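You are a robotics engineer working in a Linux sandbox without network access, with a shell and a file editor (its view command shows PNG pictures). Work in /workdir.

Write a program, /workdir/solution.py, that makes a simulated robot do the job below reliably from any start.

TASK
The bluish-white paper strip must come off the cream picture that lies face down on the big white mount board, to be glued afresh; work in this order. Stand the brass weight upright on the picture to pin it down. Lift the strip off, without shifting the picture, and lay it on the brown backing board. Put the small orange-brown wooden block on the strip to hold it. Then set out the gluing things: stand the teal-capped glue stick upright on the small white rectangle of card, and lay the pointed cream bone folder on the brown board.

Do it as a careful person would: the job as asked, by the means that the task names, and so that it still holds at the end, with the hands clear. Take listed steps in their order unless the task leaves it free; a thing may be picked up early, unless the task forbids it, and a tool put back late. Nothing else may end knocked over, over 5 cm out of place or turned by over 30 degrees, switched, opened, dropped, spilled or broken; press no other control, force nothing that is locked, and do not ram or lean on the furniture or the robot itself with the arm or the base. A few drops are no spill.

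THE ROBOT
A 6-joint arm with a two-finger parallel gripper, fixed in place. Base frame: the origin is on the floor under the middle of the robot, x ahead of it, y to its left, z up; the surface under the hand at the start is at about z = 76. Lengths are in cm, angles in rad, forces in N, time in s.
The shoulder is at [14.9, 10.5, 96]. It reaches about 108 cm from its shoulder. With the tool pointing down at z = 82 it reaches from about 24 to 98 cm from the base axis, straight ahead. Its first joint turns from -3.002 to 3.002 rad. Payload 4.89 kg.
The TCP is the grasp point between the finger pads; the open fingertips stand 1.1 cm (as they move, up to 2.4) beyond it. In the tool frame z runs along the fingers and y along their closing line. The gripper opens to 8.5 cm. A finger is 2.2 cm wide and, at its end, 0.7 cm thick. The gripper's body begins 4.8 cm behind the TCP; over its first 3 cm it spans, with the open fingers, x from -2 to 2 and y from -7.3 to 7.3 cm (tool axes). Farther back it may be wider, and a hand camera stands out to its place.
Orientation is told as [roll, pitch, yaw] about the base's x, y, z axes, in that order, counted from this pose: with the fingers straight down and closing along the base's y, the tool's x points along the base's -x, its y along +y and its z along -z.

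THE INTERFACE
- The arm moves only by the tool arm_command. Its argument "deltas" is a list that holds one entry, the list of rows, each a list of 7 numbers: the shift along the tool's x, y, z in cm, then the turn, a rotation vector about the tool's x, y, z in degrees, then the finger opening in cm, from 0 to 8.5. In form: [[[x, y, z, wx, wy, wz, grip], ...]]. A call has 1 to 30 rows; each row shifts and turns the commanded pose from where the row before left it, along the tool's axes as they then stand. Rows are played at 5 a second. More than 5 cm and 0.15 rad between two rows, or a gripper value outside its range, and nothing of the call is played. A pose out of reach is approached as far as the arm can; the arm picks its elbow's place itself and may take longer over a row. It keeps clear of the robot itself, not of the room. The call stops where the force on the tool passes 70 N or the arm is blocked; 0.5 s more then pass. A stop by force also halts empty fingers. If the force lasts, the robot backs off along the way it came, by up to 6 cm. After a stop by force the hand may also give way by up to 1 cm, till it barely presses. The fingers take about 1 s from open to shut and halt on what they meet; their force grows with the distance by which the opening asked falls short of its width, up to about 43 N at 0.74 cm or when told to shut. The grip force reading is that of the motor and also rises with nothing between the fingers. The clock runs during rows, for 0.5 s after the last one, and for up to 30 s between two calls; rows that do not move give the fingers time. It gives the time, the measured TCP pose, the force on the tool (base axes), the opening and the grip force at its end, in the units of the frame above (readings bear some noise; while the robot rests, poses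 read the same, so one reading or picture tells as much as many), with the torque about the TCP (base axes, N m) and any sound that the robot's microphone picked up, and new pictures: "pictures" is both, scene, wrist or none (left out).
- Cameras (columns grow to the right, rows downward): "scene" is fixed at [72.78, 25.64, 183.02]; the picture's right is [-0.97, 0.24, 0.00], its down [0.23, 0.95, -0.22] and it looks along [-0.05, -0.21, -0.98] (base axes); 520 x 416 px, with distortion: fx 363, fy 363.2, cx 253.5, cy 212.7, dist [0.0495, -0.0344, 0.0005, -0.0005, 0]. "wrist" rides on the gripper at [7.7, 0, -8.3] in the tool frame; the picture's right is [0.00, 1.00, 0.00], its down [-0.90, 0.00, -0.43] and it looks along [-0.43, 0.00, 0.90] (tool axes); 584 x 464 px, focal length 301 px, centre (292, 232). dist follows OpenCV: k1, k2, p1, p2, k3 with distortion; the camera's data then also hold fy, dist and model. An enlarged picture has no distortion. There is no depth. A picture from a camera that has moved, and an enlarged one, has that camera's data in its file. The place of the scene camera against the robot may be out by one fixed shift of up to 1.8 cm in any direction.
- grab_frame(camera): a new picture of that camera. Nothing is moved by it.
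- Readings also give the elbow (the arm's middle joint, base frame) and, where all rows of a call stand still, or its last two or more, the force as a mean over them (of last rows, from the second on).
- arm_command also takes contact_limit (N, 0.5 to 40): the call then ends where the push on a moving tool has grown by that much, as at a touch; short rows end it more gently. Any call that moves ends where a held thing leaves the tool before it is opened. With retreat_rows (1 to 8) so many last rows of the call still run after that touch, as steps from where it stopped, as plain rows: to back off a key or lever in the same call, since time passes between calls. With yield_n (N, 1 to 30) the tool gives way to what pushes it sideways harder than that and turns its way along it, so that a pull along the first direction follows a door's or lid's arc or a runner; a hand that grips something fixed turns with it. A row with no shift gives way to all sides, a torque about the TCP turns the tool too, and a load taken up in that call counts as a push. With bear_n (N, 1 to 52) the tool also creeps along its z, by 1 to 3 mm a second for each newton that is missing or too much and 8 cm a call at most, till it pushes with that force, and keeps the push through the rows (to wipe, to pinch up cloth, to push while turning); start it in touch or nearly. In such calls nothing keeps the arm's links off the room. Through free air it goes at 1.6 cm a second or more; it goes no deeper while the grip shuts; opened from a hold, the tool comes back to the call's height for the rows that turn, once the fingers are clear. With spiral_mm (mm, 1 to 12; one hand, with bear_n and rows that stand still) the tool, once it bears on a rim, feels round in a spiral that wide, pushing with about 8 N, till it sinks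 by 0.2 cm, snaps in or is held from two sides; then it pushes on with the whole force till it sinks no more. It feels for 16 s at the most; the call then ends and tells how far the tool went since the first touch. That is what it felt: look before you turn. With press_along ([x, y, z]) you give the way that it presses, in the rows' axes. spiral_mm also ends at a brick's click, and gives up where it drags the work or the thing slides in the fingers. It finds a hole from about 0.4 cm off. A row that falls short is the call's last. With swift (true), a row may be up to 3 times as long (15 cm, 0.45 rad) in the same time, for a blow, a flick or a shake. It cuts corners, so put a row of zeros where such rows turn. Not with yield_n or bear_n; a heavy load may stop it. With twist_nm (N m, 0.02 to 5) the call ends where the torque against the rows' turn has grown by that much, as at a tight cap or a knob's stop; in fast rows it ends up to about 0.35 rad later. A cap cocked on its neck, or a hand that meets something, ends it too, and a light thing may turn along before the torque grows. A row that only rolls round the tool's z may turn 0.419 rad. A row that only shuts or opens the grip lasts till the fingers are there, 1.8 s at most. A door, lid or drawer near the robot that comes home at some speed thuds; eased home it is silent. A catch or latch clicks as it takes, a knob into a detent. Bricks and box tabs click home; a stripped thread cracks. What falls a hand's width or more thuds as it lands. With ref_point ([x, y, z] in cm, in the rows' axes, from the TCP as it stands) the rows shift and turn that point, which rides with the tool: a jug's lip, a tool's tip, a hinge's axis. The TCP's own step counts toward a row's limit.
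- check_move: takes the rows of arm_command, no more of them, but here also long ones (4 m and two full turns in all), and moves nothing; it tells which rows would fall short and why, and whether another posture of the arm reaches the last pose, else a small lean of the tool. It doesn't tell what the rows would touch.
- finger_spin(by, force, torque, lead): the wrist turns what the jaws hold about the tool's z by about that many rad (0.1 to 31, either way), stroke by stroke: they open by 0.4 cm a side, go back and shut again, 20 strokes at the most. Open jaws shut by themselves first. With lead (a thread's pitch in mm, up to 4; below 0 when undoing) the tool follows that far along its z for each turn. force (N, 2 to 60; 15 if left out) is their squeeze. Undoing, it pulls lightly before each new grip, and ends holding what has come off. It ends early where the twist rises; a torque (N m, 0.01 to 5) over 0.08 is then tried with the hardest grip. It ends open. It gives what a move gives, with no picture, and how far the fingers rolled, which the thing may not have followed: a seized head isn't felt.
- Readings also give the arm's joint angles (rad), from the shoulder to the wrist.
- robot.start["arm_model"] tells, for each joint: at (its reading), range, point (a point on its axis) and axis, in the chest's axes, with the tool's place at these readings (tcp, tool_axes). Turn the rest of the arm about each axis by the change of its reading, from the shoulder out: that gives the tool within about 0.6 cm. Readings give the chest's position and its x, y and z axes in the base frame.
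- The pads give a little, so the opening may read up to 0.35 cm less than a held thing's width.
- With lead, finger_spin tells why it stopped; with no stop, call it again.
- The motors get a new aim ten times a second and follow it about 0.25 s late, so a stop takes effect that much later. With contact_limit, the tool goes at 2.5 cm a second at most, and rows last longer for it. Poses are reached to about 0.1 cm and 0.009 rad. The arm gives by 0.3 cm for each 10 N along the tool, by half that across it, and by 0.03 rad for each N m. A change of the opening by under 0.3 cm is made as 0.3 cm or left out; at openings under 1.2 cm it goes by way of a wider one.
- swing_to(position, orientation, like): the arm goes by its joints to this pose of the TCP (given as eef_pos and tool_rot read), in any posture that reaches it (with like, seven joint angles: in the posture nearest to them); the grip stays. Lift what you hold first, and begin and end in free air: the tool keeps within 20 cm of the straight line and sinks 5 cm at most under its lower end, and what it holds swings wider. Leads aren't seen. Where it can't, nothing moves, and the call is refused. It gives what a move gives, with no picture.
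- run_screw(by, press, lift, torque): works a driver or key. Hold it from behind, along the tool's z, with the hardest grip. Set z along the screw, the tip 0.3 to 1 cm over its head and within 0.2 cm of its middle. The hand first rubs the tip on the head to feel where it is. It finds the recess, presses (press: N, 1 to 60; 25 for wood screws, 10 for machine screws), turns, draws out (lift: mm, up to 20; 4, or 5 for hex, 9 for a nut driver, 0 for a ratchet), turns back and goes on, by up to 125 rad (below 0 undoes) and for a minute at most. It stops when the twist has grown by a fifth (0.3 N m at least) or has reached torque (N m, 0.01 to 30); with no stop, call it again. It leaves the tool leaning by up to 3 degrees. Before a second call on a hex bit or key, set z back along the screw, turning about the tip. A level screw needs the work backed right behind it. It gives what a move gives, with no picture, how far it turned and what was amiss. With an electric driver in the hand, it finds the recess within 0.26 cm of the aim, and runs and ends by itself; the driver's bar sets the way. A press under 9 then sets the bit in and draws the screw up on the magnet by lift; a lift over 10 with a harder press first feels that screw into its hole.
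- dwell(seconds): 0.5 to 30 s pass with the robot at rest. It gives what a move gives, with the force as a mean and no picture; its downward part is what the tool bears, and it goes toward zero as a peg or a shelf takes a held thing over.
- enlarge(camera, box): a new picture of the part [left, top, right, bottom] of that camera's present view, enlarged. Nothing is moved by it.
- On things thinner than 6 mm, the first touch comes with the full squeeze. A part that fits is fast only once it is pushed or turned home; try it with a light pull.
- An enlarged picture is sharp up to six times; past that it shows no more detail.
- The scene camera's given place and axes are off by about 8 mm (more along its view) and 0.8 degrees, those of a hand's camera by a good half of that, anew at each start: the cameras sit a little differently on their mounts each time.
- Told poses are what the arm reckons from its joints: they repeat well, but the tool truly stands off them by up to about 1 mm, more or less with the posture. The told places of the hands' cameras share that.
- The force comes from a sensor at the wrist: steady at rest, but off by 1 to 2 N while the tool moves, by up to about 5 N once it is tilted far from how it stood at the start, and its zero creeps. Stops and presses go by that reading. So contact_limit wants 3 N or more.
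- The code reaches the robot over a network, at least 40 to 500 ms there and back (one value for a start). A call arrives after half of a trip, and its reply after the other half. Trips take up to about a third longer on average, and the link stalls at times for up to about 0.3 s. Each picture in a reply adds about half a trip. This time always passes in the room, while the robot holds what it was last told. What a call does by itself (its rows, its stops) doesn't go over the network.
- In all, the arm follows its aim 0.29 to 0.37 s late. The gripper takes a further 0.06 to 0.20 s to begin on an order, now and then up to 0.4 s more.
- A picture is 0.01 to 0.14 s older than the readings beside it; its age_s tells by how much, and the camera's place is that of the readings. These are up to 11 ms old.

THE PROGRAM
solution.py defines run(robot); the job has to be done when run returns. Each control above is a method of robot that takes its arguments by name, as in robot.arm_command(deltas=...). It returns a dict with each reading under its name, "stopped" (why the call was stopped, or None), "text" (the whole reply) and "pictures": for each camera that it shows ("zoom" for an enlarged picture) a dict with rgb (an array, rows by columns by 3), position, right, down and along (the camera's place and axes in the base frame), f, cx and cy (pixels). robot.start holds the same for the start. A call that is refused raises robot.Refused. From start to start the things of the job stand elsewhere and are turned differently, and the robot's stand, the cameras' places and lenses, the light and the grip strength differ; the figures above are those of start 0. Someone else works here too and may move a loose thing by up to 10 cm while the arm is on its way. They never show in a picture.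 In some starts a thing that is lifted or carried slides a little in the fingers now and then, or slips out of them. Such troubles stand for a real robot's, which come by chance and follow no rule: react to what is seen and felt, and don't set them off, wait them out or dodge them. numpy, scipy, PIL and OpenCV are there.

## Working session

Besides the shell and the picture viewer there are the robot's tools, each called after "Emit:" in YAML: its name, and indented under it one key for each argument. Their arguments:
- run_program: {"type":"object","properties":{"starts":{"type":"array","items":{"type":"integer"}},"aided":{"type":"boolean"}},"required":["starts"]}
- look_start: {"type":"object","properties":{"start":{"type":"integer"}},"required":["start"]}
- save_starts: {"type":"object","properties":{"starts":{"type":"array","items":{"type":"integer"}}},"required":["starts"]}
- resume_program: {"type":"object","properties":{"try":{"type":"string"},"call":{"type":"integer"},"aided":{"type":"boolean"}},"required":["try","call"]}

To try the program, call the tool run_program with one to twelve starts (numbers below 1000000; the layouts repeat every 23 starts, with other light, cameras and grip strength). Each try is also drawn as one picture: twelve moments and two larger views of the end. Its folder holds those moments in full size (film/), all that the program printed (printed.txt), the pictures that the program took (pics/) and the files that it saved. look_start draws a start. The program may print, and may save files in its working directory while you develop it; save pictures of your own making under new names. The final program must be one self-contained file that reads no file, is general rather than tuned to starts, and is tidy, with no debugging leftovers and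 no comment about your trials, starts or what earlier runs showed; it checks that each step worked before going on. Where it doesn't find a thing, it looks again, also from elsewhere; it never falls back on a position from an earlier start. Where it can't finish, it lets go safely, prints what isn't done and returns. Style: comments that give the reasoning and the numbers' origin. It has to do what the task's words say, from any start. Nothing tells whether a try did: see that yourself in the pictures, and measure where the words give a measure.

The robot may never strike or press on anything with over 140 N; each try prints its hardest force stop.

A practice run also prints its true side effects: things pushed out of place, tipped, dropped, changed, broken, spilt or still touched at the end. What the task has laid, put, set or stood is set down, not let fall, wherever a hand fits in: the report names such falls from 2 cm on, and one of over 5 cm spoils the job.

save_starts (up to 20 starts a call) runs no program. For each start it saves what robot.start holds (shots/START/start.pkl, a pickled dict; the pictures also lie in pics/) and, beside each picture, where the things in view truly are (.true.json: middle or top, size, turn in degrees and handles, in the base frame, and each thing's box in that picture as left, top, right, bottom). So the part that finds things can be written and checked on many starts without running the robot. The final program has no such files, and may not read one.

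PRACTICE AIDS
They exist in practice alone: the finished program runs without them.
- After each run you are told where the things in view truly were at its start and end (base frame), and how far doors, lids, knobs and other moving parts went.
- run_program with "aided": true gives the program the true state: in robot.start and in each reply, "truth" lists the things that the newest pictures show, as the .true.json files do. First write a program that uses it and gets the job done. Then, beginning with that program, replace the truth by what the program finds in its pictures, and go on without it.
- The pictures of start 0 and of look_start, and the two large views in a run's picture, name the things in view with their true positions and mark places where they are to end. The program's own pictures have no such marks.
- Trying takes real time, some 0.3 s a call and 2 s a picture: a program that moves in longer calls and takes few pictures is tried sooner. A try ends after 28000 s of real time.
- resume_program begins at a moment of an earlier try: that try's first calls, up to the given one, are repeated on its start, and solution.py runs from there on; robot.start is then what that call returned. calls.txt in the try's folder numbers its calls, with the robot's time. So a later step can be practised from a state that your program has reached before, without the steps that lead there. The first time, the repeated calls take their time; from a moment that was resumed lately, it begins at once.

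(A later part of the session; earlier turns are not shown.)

Emit:
run_program:
  starts: [9,66,10,11,12,13,14,15]
  aided: true

```text
start 9: the program ran to its end; ended at 319 s after 138 calls; force stops 0; side effects: none; picture: runs/026_start9/film.png
truly, at the start (base frame, cm): brass paper weight middle [87.1, 1.6, 78.2], turned 154.0 degrees; watercolour picture middle [92.5, -22.1, 76.1], its own corners [[101.3, -35.9, 76.2], [100.2, -7.6, 76.2], [83.8, -8.2, 76.2], [84.9, -36.5, 76.2]], 100% lying open; picture's paper strip middle [85.7, -22.5, 76.2], its own corners [[89.2, -37.1, 76.3], [86.9, -7.5, 76.3], [82.2, -7.9, 76.2], [84.5, -37.5, 76.2]], 100% lying open; brown backing board middle [99.1, 35.2, 76.1], turned -79.0 degrees; pine offcut middle [62.5, -35.0, 76.7], turned 136.0 degrees; glue stick middle [79.5, 14.4, 80.8], turned 171.0 degrees; mount board offcut middle [52.0, -22.2, 76.1], turned -93.0 degrees; bone folder middle [70.9, -15.0, 76.3], turned 35.0 degrees; green pencil middle [54.5, -6.5, 76.4], turned 74.0 degrees; aluminium ruler middle [72.8, -48.3, 76.4], turned 92.0 degrees
truly, at the end (base frame, cm): brass paper weight middle [92.5, -21.9, 78.2], turned 124.0 degrees; watercolour picture middle [92.5, -22.1, 76.1], its own corners [[101.6, -35.7, 76.2], [99.8, -7.4, 76.2], [83.5, -8.5, 76.2], [85.2, -36.7, 76.2]], 100% lying open; picture's paper strip middle [98.6, 34.4, 76.7], its own corners [[103.2, 20.9, 77.0], [99.8, 48.9, 76.4], [95.2, 48.7, 76.3], [98.7, 19.9, 76.7]], 100% lying open; brown backing board middle [99.1, 35.2, 76.1], turned -79.0 degrees; pine offcut middle [98.9, 27.2, 77.4], turned -120.0 degrees; glue stick middle [52.1, -22.2, 81.0], turned 140.0 degrees; mount board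 offcut middle [52.0, -22.2, 76.1], turned -93.0 degrees; bone folder middle [92.4, 27.5, 76.6], turned 101.0 degrees; green pencil middle [54.5, -6.5, 76.4], turned 74.0 degrees; left turn button middle [64.7, 8.1, 79.2], turned to 0.0 degrees (shut 0.0, open 90.0); aluminium ruler middle [72.8, -48.3, 76.4], turned 92.0 degrees
truly, parts that move: left turn button turns from 0 (shut) to 90 (open) degrees: 0 at the start, 0 to 0 on the way, 0 at the end; near turn button turns from 0 (shut) to 90 (open) degrees: 0 at the start, 0 to 0 on the way, 0 at the end; far turn button turns from 0 (shut) to 90 (open) degrees: 0 at the start, 0 to 0 on the way, 0 at the end; right turn button turns from 0 (shut) to 90 (open) degrees: 0 at the start, 0 to 0 on the way, 0 at the end
{'weight': 'PC', 'h': [1.6, 1.7, 4.3, 1.6, 1.6], 'strip': 'PCL', 'block': 'PC', 'glue': 'PC', 'folder': 'PC'} ['picmove']

start 66: the program ran to its end; ended at 289 s after 145 calls; force stops 0; side effects: none; picture: runs/026_start66/film.png
truly, at the start (base frame, cm): brass paper weight middle [70.7, -12.7, 78.2], turned 112.0 degrees; watercolour picture middle [87.5, -27.0, 76.1], its own corners [[96.3, -40.8, 76.2], [95.2, -12.6, 76.2], [78.8, -13.2, 76.2], [79.9, -41.5, 76.2]], 100% lying open; picture's paper strip middle [80.7, -27.5, 76.2], its own corners [[84.2, -42.1, 76.3], [81.9, -12.5, 76.3], [77.2, -12.8, 76.2], [79.5, -42.5, 76.2]], 100% lying open; brown backing board middle [89.5, 17.4, 76.1], turned 78.0 degrees; pine offcut middle [59.9, -16.2, 76.7], turned -4.0 degrees; glue stick middle [57.0, -5.0, 80.8], turned 5.0 degrees; mount board offcut middle [52.8, -37.6, 76.1], turned 112.0 degrees; bone folder middle [70.0, -25.0, 76.3], turned -83.0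 degrees; green pencil middle [49.5, -11.5, 76.4], turned 74.0 degrees
truly, at the end (base frame, cm): brass paper weight middle [88.3, -26.9, 78.2], turned 52.0 degrees; watercolour picture middle [87.6, -27.0, 76.1], its own corners [[96.5, -40.7, 76.2], [95.0, -12.5, 76.2], [78.6, -13.4, 76.2], [80.2, -41.6, 76.2]], 100% lying open; picture's paper strip middle [91.6, 17.0, 76.4], its own corners [[90.8, 2.5, 76.4], [96.8, 30.5, 76.4], [92.3, 31.5, 76.3], [86.3, 3.5, 76.3]], 100% lying open; brown backing board middle [89.5, 17.4, 76.1], turned 78.0 degrees; pine offcut middle [90.2, 10.4, 77.0], turned 77.0 degrees; glue stick middle [52.8, -37.6, 81.0], turned -25.0 degrees; mount board offcut middle [52.8, -37.6, 76.1], turned 112.0 degrees; bone folder middle [82.2, 18.8, 76.6], turned 77.0 degrees; aluminium ruler middle [67.8, -53.3, 76.4], turned 92.0 degrees; green pencil middle [49.5, -11.5, 76.4], turned 74.0 degrees; eraser middle [80.7, -52.5, 76.9], turned 33.0 degrees; second length of tape middle [80.9, -60.4, 77.5], its own corners [[81.9, -59.0, 76.1], [80.5, -62.2, 76.1], [80.5, -61.8, 79.0], [81.9, -59.1, 79.0]], 19% lying open; white mount board middle [87.4, -26.8, 76.1], turned 92.0 degrees; third length of tape middle [83.6, -59.2, 77.5], its own corners [[85.1, -60.1, 76.1], [82.0, -59.0, 76.1], [81.9, -59.1, 79.0], [85.0, -60.0, 79.0]], 18% lying open
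truly, parts that move: left turn button turns from 0 (shut) to 90 (open) degrees: 0 at the start, 0 to 0 on the way, 0 at the end; near turn button turns from 0 (shut) to 90 (open) degrees: 0 at the start, 0 to 0 on the way, 0 at the end; far turn button turns from 0 (shut) to 90 (open) degrees: 0 at the start, 0 to 0 on the way, 0 at the end; right turn button turns from 0 (shut) to 90 (open) degrees: 0 at the start, 0 to 0 on the way, 0 at the end
{'weight': 'PC', 'h': [1.6, 1.6, 1.6, 1.6, 2.7], 'strip': 'PCL', 'block': 'PC', 'glue': 'PC', 'folder': 'PC'} ['picmove']

start 10: the program ran to its end; ended at 250 s after 125 calls; force stops 0; side effects: none; picture: runs/026_start10/film.png
truly, at the start (base frame, cm): brass paper weight middle [70.9, -2.8, 78.2], turned -68.0 degrees; watercolour picture middle [87.5, -27.0, 76.1], its own corners [[96.3, -40.8, 76.2], [95.2, -12.6, 76.2], [78.8, -13.2, 76.2], [79.9, -41.5, 76.2]], 100% lying open; picture's paper strip middle [80.7, -27.5, 76.2], its own corners [[84.2, -42.1, 76.3], [81.9, -12.5, 76.3], [77.2, -12.8, 76.2], [79.5, -42.5, 76.2]], 100% lying open; brown backing board middle [89.0, 15.0, 76.1], turned 90.0 degrees; pine offcut middle [67.7, -14.9, 76.7], turned 153.0 degrees; glue stick middle [53.9, -24.2, 80.8], turned 119.0 degrees; mount board offcut middle [50.9, -35.6, 76.1], turned 70.0 degrees; bone folder middle [67.8, -27.0, 76.3], turned 56.0 degrees; left turn button middle [59.7, 3.1, 79.2], turned to 0.0 degrees (shut 0.0, open 90.0); green pencil middle [49.5, -11.5, 76.4], turned 74.0 degrees; far turn button middle [46.0, 20.9, 79.2], turned to 0.0 degrees (shut 0.0, open 90.0); filler sheet middle [58.5, 22.1, 78.5], its own corners [[68.0, 6.6, 78.5], [68.0,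 37.6, 78.5], [49.0, 37.6, 78.5], [49.0, 6.6, 78.5]], 100% lying open; white window mat middle [58.5, 22.1, 78.4], turned 90.0 degrees; clear acrylic pane middle [58.5, 22.1, 78.2], turned 90.0 degrees; pine picture frame middle [58.5, 22.1, 77.5], turned 90.0 degrees; near turn button middle [70.9, 23.3, 79.2], turned to 0.0 degrees (shut 0.0, open 90.0)
truly, at the end (base frame, cm): brass paper weight middle [88.0, -26.8, 78.2], turned -39.0 degrees; watercolour picture middle [87.5, -27.0, 76.1], its own corners [[96.3, -40.9, 76.2], [95.2, -12.6, 76.2], [78.8, -13.2, 76.2], [79.9, -41.5, 76.2]], 100% lying open; picture's paper strip middle [91.0, 15.0, 76.4], its own corners [[93.6, 1.0, 76.4], [93.3, 29.1, 76.4], [88.6, 29.1, 76.3], [89.0, 0.9, 76.3]], 100% lying open; brown backing board middle [89.0, 15.0, 76.1], turned 90.0 degrees; pine offcut middle [91.0, 21.8, 77.0], turned -89.0 degrees; glue stick middle [50.9, -35.7, 81.0], turned 119.0 degrees; mount board offcut middle [50.9, -35.6, 76.1], turned 70.0 degrees; bone folder middle [81.4, 15.0, 76.6], turned 90.0 degrees; green pencil middle [49.5, -11.5, 76.4], turned 74.0 degrees; aluminium ruler middle [67.8, -53.3, 76.4], turned 92.0 degrees; eraser middle [80.7, -52.5, 76.9], turned 33.0 degrees
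truly, parts that move: left turn button turns from 0 (shut) to 90 (open) degrees: 0 at the start, 0 to 0 on the way, 0 at the end; far turn button turns from 0 (shut) to 90 (open) degrees: 0 at the start, 0 to 0 on the way, 0 at the end; near turn button turns from 0 (shut) to 90 (open) degrees: 0 at the start, 0 to 0 on the way, 0 at the end; right turn button turns from 0 (shut) to 90 (open) degrees: 0 at the start, 0 to 0 on the way, 0 at the end
{'weight': 'PC', 'h': [2.3, 2.3, 2.7, 1.6, 1.6], 'strip': 'PCL', 'block': 'PC', 'glue': 'PC', 'folder': 'PC'} []

start 11: the program ran to its end; ended at 301 s after 126 calls; force stops 0; side effects: none; picture: runs/026_start11/film.png
truly, at the start (base frame, cm): brass paper weight middle [59.5, -11.0, 78.2], turned -7.0 degrees; watercolour picture middle [87.5, -27.1, 76.1], its own corners [[96.3, -40.9, 76.2], [95.2, -12.6, 76.2], [78.8, -13.2, 76.2], [79.9, -41.5, 76.2]], 100% lying open; picture's paper strip middle [80.7, -27.5, 76.2], its own corners [[84.2, -42.1, 76.3], [81.9, -12.5, 76.3], [77.2, -12.9, 76.2], [79.5, -42.5, 76.2]], 100% lying open; brown backing board middle [90.1, 21.7, 76.1], turned 82.0 degrees; pine offcut middle [67.0, -16.2, 76.7], turned -92.0 degrees; glue stick middle [74.3, -1.3, 80.8], turned -120.0 degrees; mount board offcut middle [57.7, -38.9, 76.1], turned 159.0 degrees; bone folder middle [71.2, -29.2, 76.3], turned -100.0 degrees; green pencil middle [49.5, -11.5, 76.4], turned 74.0 degrees; left turn button middle [59.7, 3.1, 79.2], turned to 0.0 degrees (shut 0.0, open 90.0)
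truly, at the end (base frame, cm): brass paper weight middle [88.1, -26.8, 78.2], turned -6.0 degrees; watercolour picture middle [87.5, -27.1, 76.1], its own corners [[96.6, -40.7, 76.2], [94.8, -12.5, 76.2], [78.5, -13.5, 76.2], [80.2, -41.7, 76.2]], 100% lying open; picture's paper strip middle [92.0, 22.0, 76.5], its own corners [[92.3, 8.1, 76.4], [96.4, 35.2, 76.4], [91.8, 35.9, 76.3], [87.7, 8.8, 76.3]], 100% lying open; brown backing board middle [90.1, 21.7, 76.1], turned 82.0 degrees; pine offcut middle [90.8, 14.8, 77.0], turned 81.0 degrees; glue stick middle [57.9, -39.0, 81.0], turned -150.0 degrees; mount board offcut middle [57.7, -38.9, 76.1], turned 159.0 degrees; bone folder middle [82.6, 22.8, 76.6], turned 82.0 degrees; aluminium ruler middle [67.8, -53.3, 76.4], turned 92.0 degrees; eraser middle [80.7, -52.6, 76.9], turned 33.0 degrees; green pencil middle [49.5, -11.5, 76.4], turned 74.0 degrees; second length of tape middle [80.8, -60.4, 77.5], its own corners [[81.9, -59.0, 76.1], [80.5, -62.3, 76.1], [80.5, -61.9, 79.0], [81.8, -59.1, 79.0]], 19% lying open; third length of tape middle [83.6, -59.2, 77.5], its own corners [[85.1, -60.1, 76.1], [82.0, -59.0, 76.1], [81.9, -59.1, 79.0], [85.0, -60.0, 79.0]], 18% lying open; white mount board middle [87.4, -26.8, 76.1], turned 92.0 degrees; opened tape roll middle [82.9, -61.4, 77.5], turned 90.0 degrees; first length of tape middle [82.3, -63.4, 77.6], its own corners [[80.5, -62.3, 76.1], [84.4, -63.4, 76.4], [84.5, -63.4, 79.0], [80.5, -62.0, 79.0]], 18% lying open
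truly, parts that move: left turn button turns from 0 (shut) to 90 (open) degrees: 0 at the start, 0 to 0 on the way, 0 at the end; far turn button turns from 0 (shut) to 90 (open) degrees: 0 at the start, 0 to 0 on the way, 0 at the end; near turn button turns from 0 (shut) to 90 (open) degrees: 0 at the start, 0 to 0 on the way, 0 at the end; right turn button turns from 0 (shut) to 90 (open) degrees: 0 at the start, 0 to 0 on the way, 0 at the end
{'weight': 'PC', 'h': [2.3, 1.6, 1.6, 1.6, 2.7], 'strip': 'PCL', 'block': 'PC', 'glue': 'PC', 'folder': 'PC'} ['picmove']

start 12: the program ran to its end; ended at 293 s after 126 calls; force stops 0; side effects: none; picture: runs/026_start12/film.png
truly, at the start (base frame, cm): brass paper weight middle [71.8, 1.7, 78.2], turned -67.0 degrees; watercolour picture middle [92.5, -22.1, 76.1], its own corners [[101.3, -35.9, 76.2], [100.2, -7.6, 76.2], [83.8, -8.2, 76.2], [84.9, -36.5, 76.2]], 100% lying open; picture's paper strip middle [85.7, -22.5, 76.2], its own corners [[89.2, -37.1, 76.3], [86.9, -7.5, 76.3], [82.2, -7.9, 76.2], [84.5, -37.5, 76.2]], 100% lying open; brown backing board middle [94.0, 20.0, 76.1], turned 90.0 degrees; pine offcut middle [85.5, 0.6, 76.7], turned -178.0 degrees; glue stick middle [66.8, -9.0, 80.8], turned 138.0 degrees; mount board offcut middle [56.3, -31.9, 76.1], turned -35.0 degrees; bone folder middle [72.8, -23.2, 76.3], turned 111.0 degrees; far turn button middle [51.1, 25.9, 79.2], turned to 0.0 degrees (shut 0.0, open 90.0); left turn button middle [64.7, 8.1, 79.2], turned to 0.0 degrees (shut 0.0, open 90.0); filler sheet middle [63.5, 27.1, 78.5], its own corners [[73.0, 11.6, 78.5], [73.0, 42.6, 78.5], [54.0, 42.6, 78.5], [54.0, 11.6, 78.5]], 100% lying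 open; white window mat middle [63.5, 27.1, 78.4], turned 90.0 degrees; pine picture frame middle [63.5, 27.1, 77.5], turned 90.0 degrees; green pencil middle [54.5, -6.5, 76.4], turned 74.0 degrees; near turn button middle [75.9, 28.3, 79.2], turned to 0.0 degrees (shut 0.0, open 90.0); right turn button middle [62.3, 46.1, 79.2], turned to 0.0 degrees (shut 0.0, open 90.0)
truly, at the end (base frame, cm): brass paper weight middle [92.3, -21.9, 78.2], turned -6.0 degrees; watercolour picture middle [92.5, -22.1, 76.1], its own corners [[101.3, -35.9, 76.2], [100.2, -7.6, 76.2], [83.8, -8.2, 76.2], [84.9, -36.5, 76.2]], 100% lying open; picture's paper strip middle [93.2, 19.0, 76.4], its own corners [[95.8, 5.1, 76.4], [95.4, 33.0, 76.4], [90.7, 32.9, 76.3], [91.2, 5.0, 76.3]], 100% lying open; brown backing board middle [94.0, 20.0, 76.1], turned 90.0 degrees; pine offcut middle [93.1, 12.8, 77.0], turned -89.0 degrees; glue stick middle [56.4, -32.1, 81.0], turned 108.0 degrees; mount board offcut middle [56.3, -31.9, 76.1], turned -35.0 degrees; bone folder middle [86.2, 25.8, 76.6], turned -90.0 degrees; aluminium ruler middle [72.8, -48.3, 76.4], turned 92.0 degrees; green pencil middle [54.5, -6.5, 76.4], turned 74.0 degrees; eraser middle [85.7, -47.6, 76.9], turned 33.0 degrees; second length of tape middle [85.8, -55.4, 77.5], its own corners [[86.9, -54.0, 76.1], [85.5, -57.3, 76.1], [85.5, -56.9, 79.0], [86.8, -54.1, 79.0]], 19% lying open
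truly, parts that move: far turn button turns from 0 (shut) to 90 (open) degrees: 0 at the start, 0 to 0 on the way, 0 at the end; left turn button turns from 0 (shut) to 90 (open) degrees: 0 at the start, 0 to 0 on the way, 0 at the end; near turn button turns from 0 (shut) to 90 (open) degrees: 0 at the start, 0 to 0 on the way, 0 at the end; right turn button turns from 0 (shut) to 90 (open) degrees: 0 at the start, 0 to 0 on the way, 0 at the end
{'weight': 'PC', 'h': [1.6, 2.3, 1.6, 1.6, 2.7], 'strip': 'PCL', 'block': 'PC', 'glue': 'PC', 'folder': 'PC'} []

start 13: the program ran to its end; ended at 334 s after 153 calls; force stops 0; side effects: offcut was pushed out of place; straightedge was pushed out of place; picture: runs/026_start13/film.png
truly, at the start (base frame, cm): brass paper weight middle [66.8, -9.6, 78.2], turned 138.0 degrees; watercolour picture middle [87.5, -27.0, 76.1], its own corners [[96.3, -40.8, 76.2], [95.2, -12.6, 76.2], [78.8, -13.2, 76.2], [79.9, -41.5, 76.2]], 100% lying open; picture's paper strip middle [80.7, -27.5, 76.2], its own corners [[84.2, -42.1, 76.3], [81.9, -12.5, 76.3], [77.2, -12.8, 76.2], [79.5, -42.5, 76.2]], 100% lying open; brown backing board middle [92.9, 16.6, 76.1], turned 106.0 degrees; pine offcut middle [62.5, -24.0, 76.7], turned -169.0 degrees; glue stick middle [63.5, -2.1, 80.8], turned 168.0 degrees; mount board offcut middle [61.7, -39.1, 76.1], turned -9.0 degrees; bone folder middle [69.5, -33.9, 76.3], turned 90.0 degrees; green pencil middle [49.5, -11.5, 76.4], turned 74.0 degrees; left turn button middle [59.7, 3.1, 79.2], turned to 0.0 degrees (shut 0.0, open 90.0); far turn button middle [46.0, 20.9, 79.2], turned to 0.0 degrees (shut 0.0, open 90.0); filler sheet middle [58.5,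 22.1, 78.5], its own corners [[68.0, 6.6, 78.5], [68.0, 37.6, 78.5], [49.0, 37.6, 78.5], [49.0, 6.6, 78.5]], 100% lying open; white window mat middle [58.5, 22.1, 78.4], turned 90.0 degrees
truly, at the end (base frame, cm): brass paper weight middle [87.6, -26.7, 78.2], turned 139.0 degrees; watercolour picture middle [87.5, -27.0, 76.1], its own corners [[96.2, -40.9, 76.2], [95.2, -12.6, 76.2], [78.9, -13.2, 76.2], [79.8, -41.4, 76.2]], 100% lying open; picture's paper strip middle [93.0, 17.7, 76.4], its own corners [[99.3, 4.7, 76.4], [91.2, 31.9, 76.4], [86.7, 30.5, 76.3], [94.9, 3.4, 76.3]], 100% lying open; brown backing board middle [92.9, 16.6, 76.1], turned 106.0 degrees; pine offcut middle [91.5, 23.7, 77.0], turned 107.0 degrees; glue stick middle [63.2, -66.4, 81.0], turned 120.0 degrees; mount board offcut middle [63.0, -66.2, 76.1], turned 26.0 degrees; bone folder middle [85.7, 14.7, 76.6], turned 106.0 degrees; aluminium ruler middle [74.6, -70.1, 76.4], turned 141.0 degrees; second length of tape middle [82.8, -63.9, 77.6], its own corners [[83.9, -62.8, 76.1], [82.3, -65.6, 76.2], [82.3, -65.3, 79.1], [83.7, -62.6, 78.9]], 21% lying open; eraser middle [82.5, -59.8, 76.9], turned 81.0 degrees; first length of tape middle [83.9, -66.9, 77.6], its own corners [[82.4, -65.7, 76.2], [86.0, -67.3, 76.1], [86.1, -67.2, 79.0], [82.3, -65.4, 79.1]], 21% lying open; opened tape roll middle [84.8, -65.1, 77.5], turned 89.0 degrees; third length of tape middle [85.4, -62.9, 77.4], its own corners [[86.7, -64.0, 76.0], [83.9, -62.8, 76.1], [83.8, -62.6, 78.9], [86.9, -63.8, 78.8]], 18% lying open
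truly, parts that move: left turn button turns from 0 (shut) to 90 (open) degrees: 0 at the start, 0 to 0 on the way, 0 at the end; far turn button turns from 0 (shut) to 90 (open) degrees: 0 at the start, 0 to 0 on the way, 0 at the end; near turn button turns from 0 (shut) to 90 (open) degrees: 0 at the start, 0 to 0 on the way, 0 at the end
{'weight': 'PC', 'h': [1.6, 2.3, 2.7, 1.6, 1.6, 1.6, 1.6, 1.6], 'strip': 'PCL', 'block': 'PC', 'glue': 'PCPC', 'folder': 'PC'} ['moved:aluminium ruler', 'moved:eraser', 'moved:aluminium ruler', 'moved:eraser', 'moved:aluminium ruler', 'moved:eraser']

start 14: the program ran to its end; ended at 179 s after 69 calls; force stops 0; side effects: none; picture: runs/026_start14/film.png
truly, at the start (base frame, cm): brass paper weight middle [65.5, -22.4, 78.2], turned -157.0 degrees; watercolour picture middle [92.5, -32.0, 76.1], its own corners [[101.3, -45.8, 76.2], [100.2, -17.6, 76.2], [83.8, -18.2, 76.2], [84.9, -46.5, 76.2]], 100% lying open; picture's paper strip middle [85.7, -32.5, 76.2], its own corners [[89.2, -47.1, 76.3], [86.9, -17.5, 76.3], [82.2, -17.8, 76.2], [84.5, -47.5, 76.2]], 100% lying open; brown backing board middle [94.8, 14.8, 76.1], turned -106.0 degrees; pine offcut middle [59.6, -5.7, 76.7], turned 1.0 degrees; glue stick middle [53.8, -28.8, 80.8], turned -154.0 degrees; mount board offcut middle [64.6, -35.6, 76.1], turned -128.0 degrees; bone folder middle [71.4, -47.6, 76.3], turned -7.0 degrees; left turn button middle [64.7, -1.9, 79.2], turned to 0.0 degrees (shut 0.0, open 90.0); green pencil middle [54.5, -16.5, 76.4], turned 74.0 degrees; far turn button middle [51.0, 15.9, 79.2], turned to 0.0 degrees (shut 0.0, open 90.0); filler sheet middle [63.5, 17.1, 78.5], its own corners [[73.0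, 1.6, 78.5], [73.0, 32.6, 78.5], [54.0, 32.6, 78.5], [54.0, 1.6, 78.5]], 100% lying open; white window mat middle [63.5, 17.1, 78.4], turned 90.0 degrees; clear acrylic pane middle [63.5, 17.1, 78.2], turned 90.0 degrees; pine picture frame middle [63.5, 17.1, 77.5], turned 90.0 degrees; near turn button middle [75.9, 18.3, 79.2], turned to 0.0 degrees (shut 0.0, open 90.0)
truly, at the end (base frame, cm): brass paper weight middle [92.2, -25.9, 78.2], turned -156.0 degrees; watercolour picture middle [92.6, -32.0, 76.1], its own corners [[101.4, -45.8, 76.2], [100.1, -17.5, 76.2], [83.7, -18.3, 76.2], [85.0, -46.5, 76.2]], 100% lying open; picture's paper strip middle [94.1, 16.3, 76.4], its own corners [[92.3, 2.4, 76.4], [100.3, 28.8, 76.4], [95.9, 30.1, 76.3], [87.8, 3.8, 76.3]], 100% lying open; brown backing board middle [94.8, 14.8, 76.1], turned -106.0 degrees; pine offcut middle [59.6, -5.7, 76.7], turned 1.0 degrees; glue stick middle [53.8, -28.8, 80.8], turned -154.0 degrees; mount board offcut middle [64.6, -35.6, 76.1], turned -128.0 degrees; bone folder middle [71.4, -47.6, 76.3], turned -7.0 degrees; left turn button middle [64.7, -1.9, 79.2], turned to 0.0 degrees (shut 0.0, open 90.0); green pencil middle [54.5, -16.5, 76.4], turned 74.0 degrees; far turn button middle [51.0, 15.9, 79.2], turned to 0.0 degrees (shut 0.0, open 90.0); filler sheet middle [63.5, 17.1, 78.5], its own corners [[73.0, 1.6, 78.5], [73.0, 32.6, 78.5], [54.0, 32.6, 78.5], [54.0, 1.6, 78.5]], 100% lying open; white window mat middle [63.5, 17.1, 78.4], turned 90.0 degrees; pine picture frame middle [63.5, 17.1, 77.5], turned 90.0 degrees; near turn button middle [75.9, 18.3, 79.2], turned to 0.0 degrees (shut 0.0, open 90.0)
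truly, parts that move: left turn button turns from 0 (shut) to 90 (open) degrees: 0 at the start, 0 to 0 on the way, 0 at the end; far turn button turns from 0 (shut) to 90 (open) degrees: 0 at the start, 0 to 0 on the way, 0 at the end; near turn button turns from 0 (shut) to 90 (open) degrees: 0 at the start, 0 to 0 on the way, 0 at the end; right turn button turns from 0 (shut) to 90 (open) degrees: 0 at the start, 0 to 0 on the way, 0 at the end
Stopped: the hand finds no room to take the block and set it down. Not done: put the block on the strip; stand the glue stick on the card; lay the bone folder on the brown board
{'weight': 'PC', 'h': [1.6, 1.6], 'strip': 'PCL'} ['picmove', 'nograsp block', 'nograsp block', 'nograsp block', 'nograsp block', 'nograsp block', 'nograsp block']

start 15: the program ran to its end; ended at 262 s after 127 calls; force stops 0; side effects: none; picture: runs/026_start15/film.png
truly, at the start (base frame, cm): brass paper weight middle [48.3, 76.2, 78.2], turned 62.0 degrees; watercolour picture middle [37.9, 47.5, 76.1], its own corners [[24.1, 38.7, 76.2], [52.4, 39.8, 76.2], [51.8, 56.2, 76.2], [23.5, 55.1, 76.2]], 100% lying open; picture's paper strip middle [37.5, 54.3, 76.2], its own corners [[22.9, 50.8, 76.3], [52.5, 53.1, 76.3], [52.1, 57.8, 76.2], [22.5, 55.5, 76.2]], 100% lying open; brown backing board middle [80.0, 44.0, 76.1], turned 2.0 degrees; pine offcut middle [47.6, 67.5, 76.7], turned 113.0 degrees; glue stick middle [63.4, 58.2, 80.8], turned -129.0 degrees; mount board offcut middle [30.9, 81.7, 76.1], turned -19.0 degrees; bone folder middle [34.1, 65.6, 76.3], turned -153.0 degrees; first length of tape middle [1.6, 52.7, 77.6], its own corners [[2.7, 54.5, 76.1], [1.6, 50.6, 76.4], [1.6, 50.5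, 79.0], [3.0, 54.5, 79.0]], 18% lying open; fourth length of tape middle [3.2, 49.9, 77.5], its own corners [[1.6, 50.6, 76.1], [4.8, 49.9, 76.1], [4.9, 50.0, 79.0], [1.6, 50.7, 79.0]], 19% lying open; opened tape roll middle [3.6, 52.1, 77.5], turned 0.0 degrees; third length of tape middle [5.8, 51.4, 77.5], its own corners [[4.9, 49.9, 76.1], [6.0, 53.0, 76.1], [5.9, 53.1, 79.0], [5.0, 50.0, 79.0]], 18% lying open; eraser middle [12.4, 54.3, 76.9], turned -57.0 degrees; aluminium ruler middle [11.7, 67.2, 76.4], turned 2.0 degrees
truly, at the end (base frame, cm): brass paper weight middle [38.3, 46.9, 78.2], turned 62.0 degrees; watercolour picture middle [38.0, 47.5, 76.1], its own corners [[24.1, 38.8, 76.2], [52.4, 39.7, 76.2], [51.8, 56.1, 76.2], [23.5, 55.2, 76.2]], 100% lying open; picture's paper strip middle [81.4, 46.2, 76.4], its own corners [[67.7, 43.8, 76.4], [95.2, 44.2, 76.4], [95.1, 48.8, 76.3], [67.7, 48.4, 76.3]], 100% lying open; brown backing board middle [80.0, 44.0, 76.1], turned 2.0 degrees; pine offcut middle [72.9, 46.2, 77.0], turned 1.0 degrees; glue stick middle [31.1, 81.6, 81.0], turned -103.0 degrees; mount board offcut middle [30.9, 81.7, 76.1], turned -19.0 degrees; bone folder middle [80.2, 37.1, 76.6], turned -178.0 degrees; green pencil middle [53.5, 85.5, 76.4], turned -16.0 degrees; aluminium ruler middle [11.7, 67.2, 76.4], turned 2.0 degrees; eraser middle [12.4, 54.3, 76.9], turned -57.0 degrees; white mount board middle [38.2, 47.6, 76.1], turned 2.0 degrees; left turn button middle [68.1, 75.3, 79.2], turned to 0.0 degrees (shut 0.0, open 90.0)
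truly, parts that move: left turn button turns from 0 (shut) to 90 (open) degrees: 0 at the start, 0 to 0 on the way, 0 at the end; far turn button turns from 0 (shut) to 90 (open) degrees: 0 at the start, 0 to 0 on the way, 0 at the end; near turn button turns from 0 (shut) to 90 (open) degrees: 0 at the start, 0 to 0 on the way, 0 at the end
{'weight': 'PC', 'h': [2.3, 5.3, 1.6, 1.6, 2.7], 'strip': 'PCL', 'block': 'PC', 'glue': 'PC', 'folder': 'PC'} []
```

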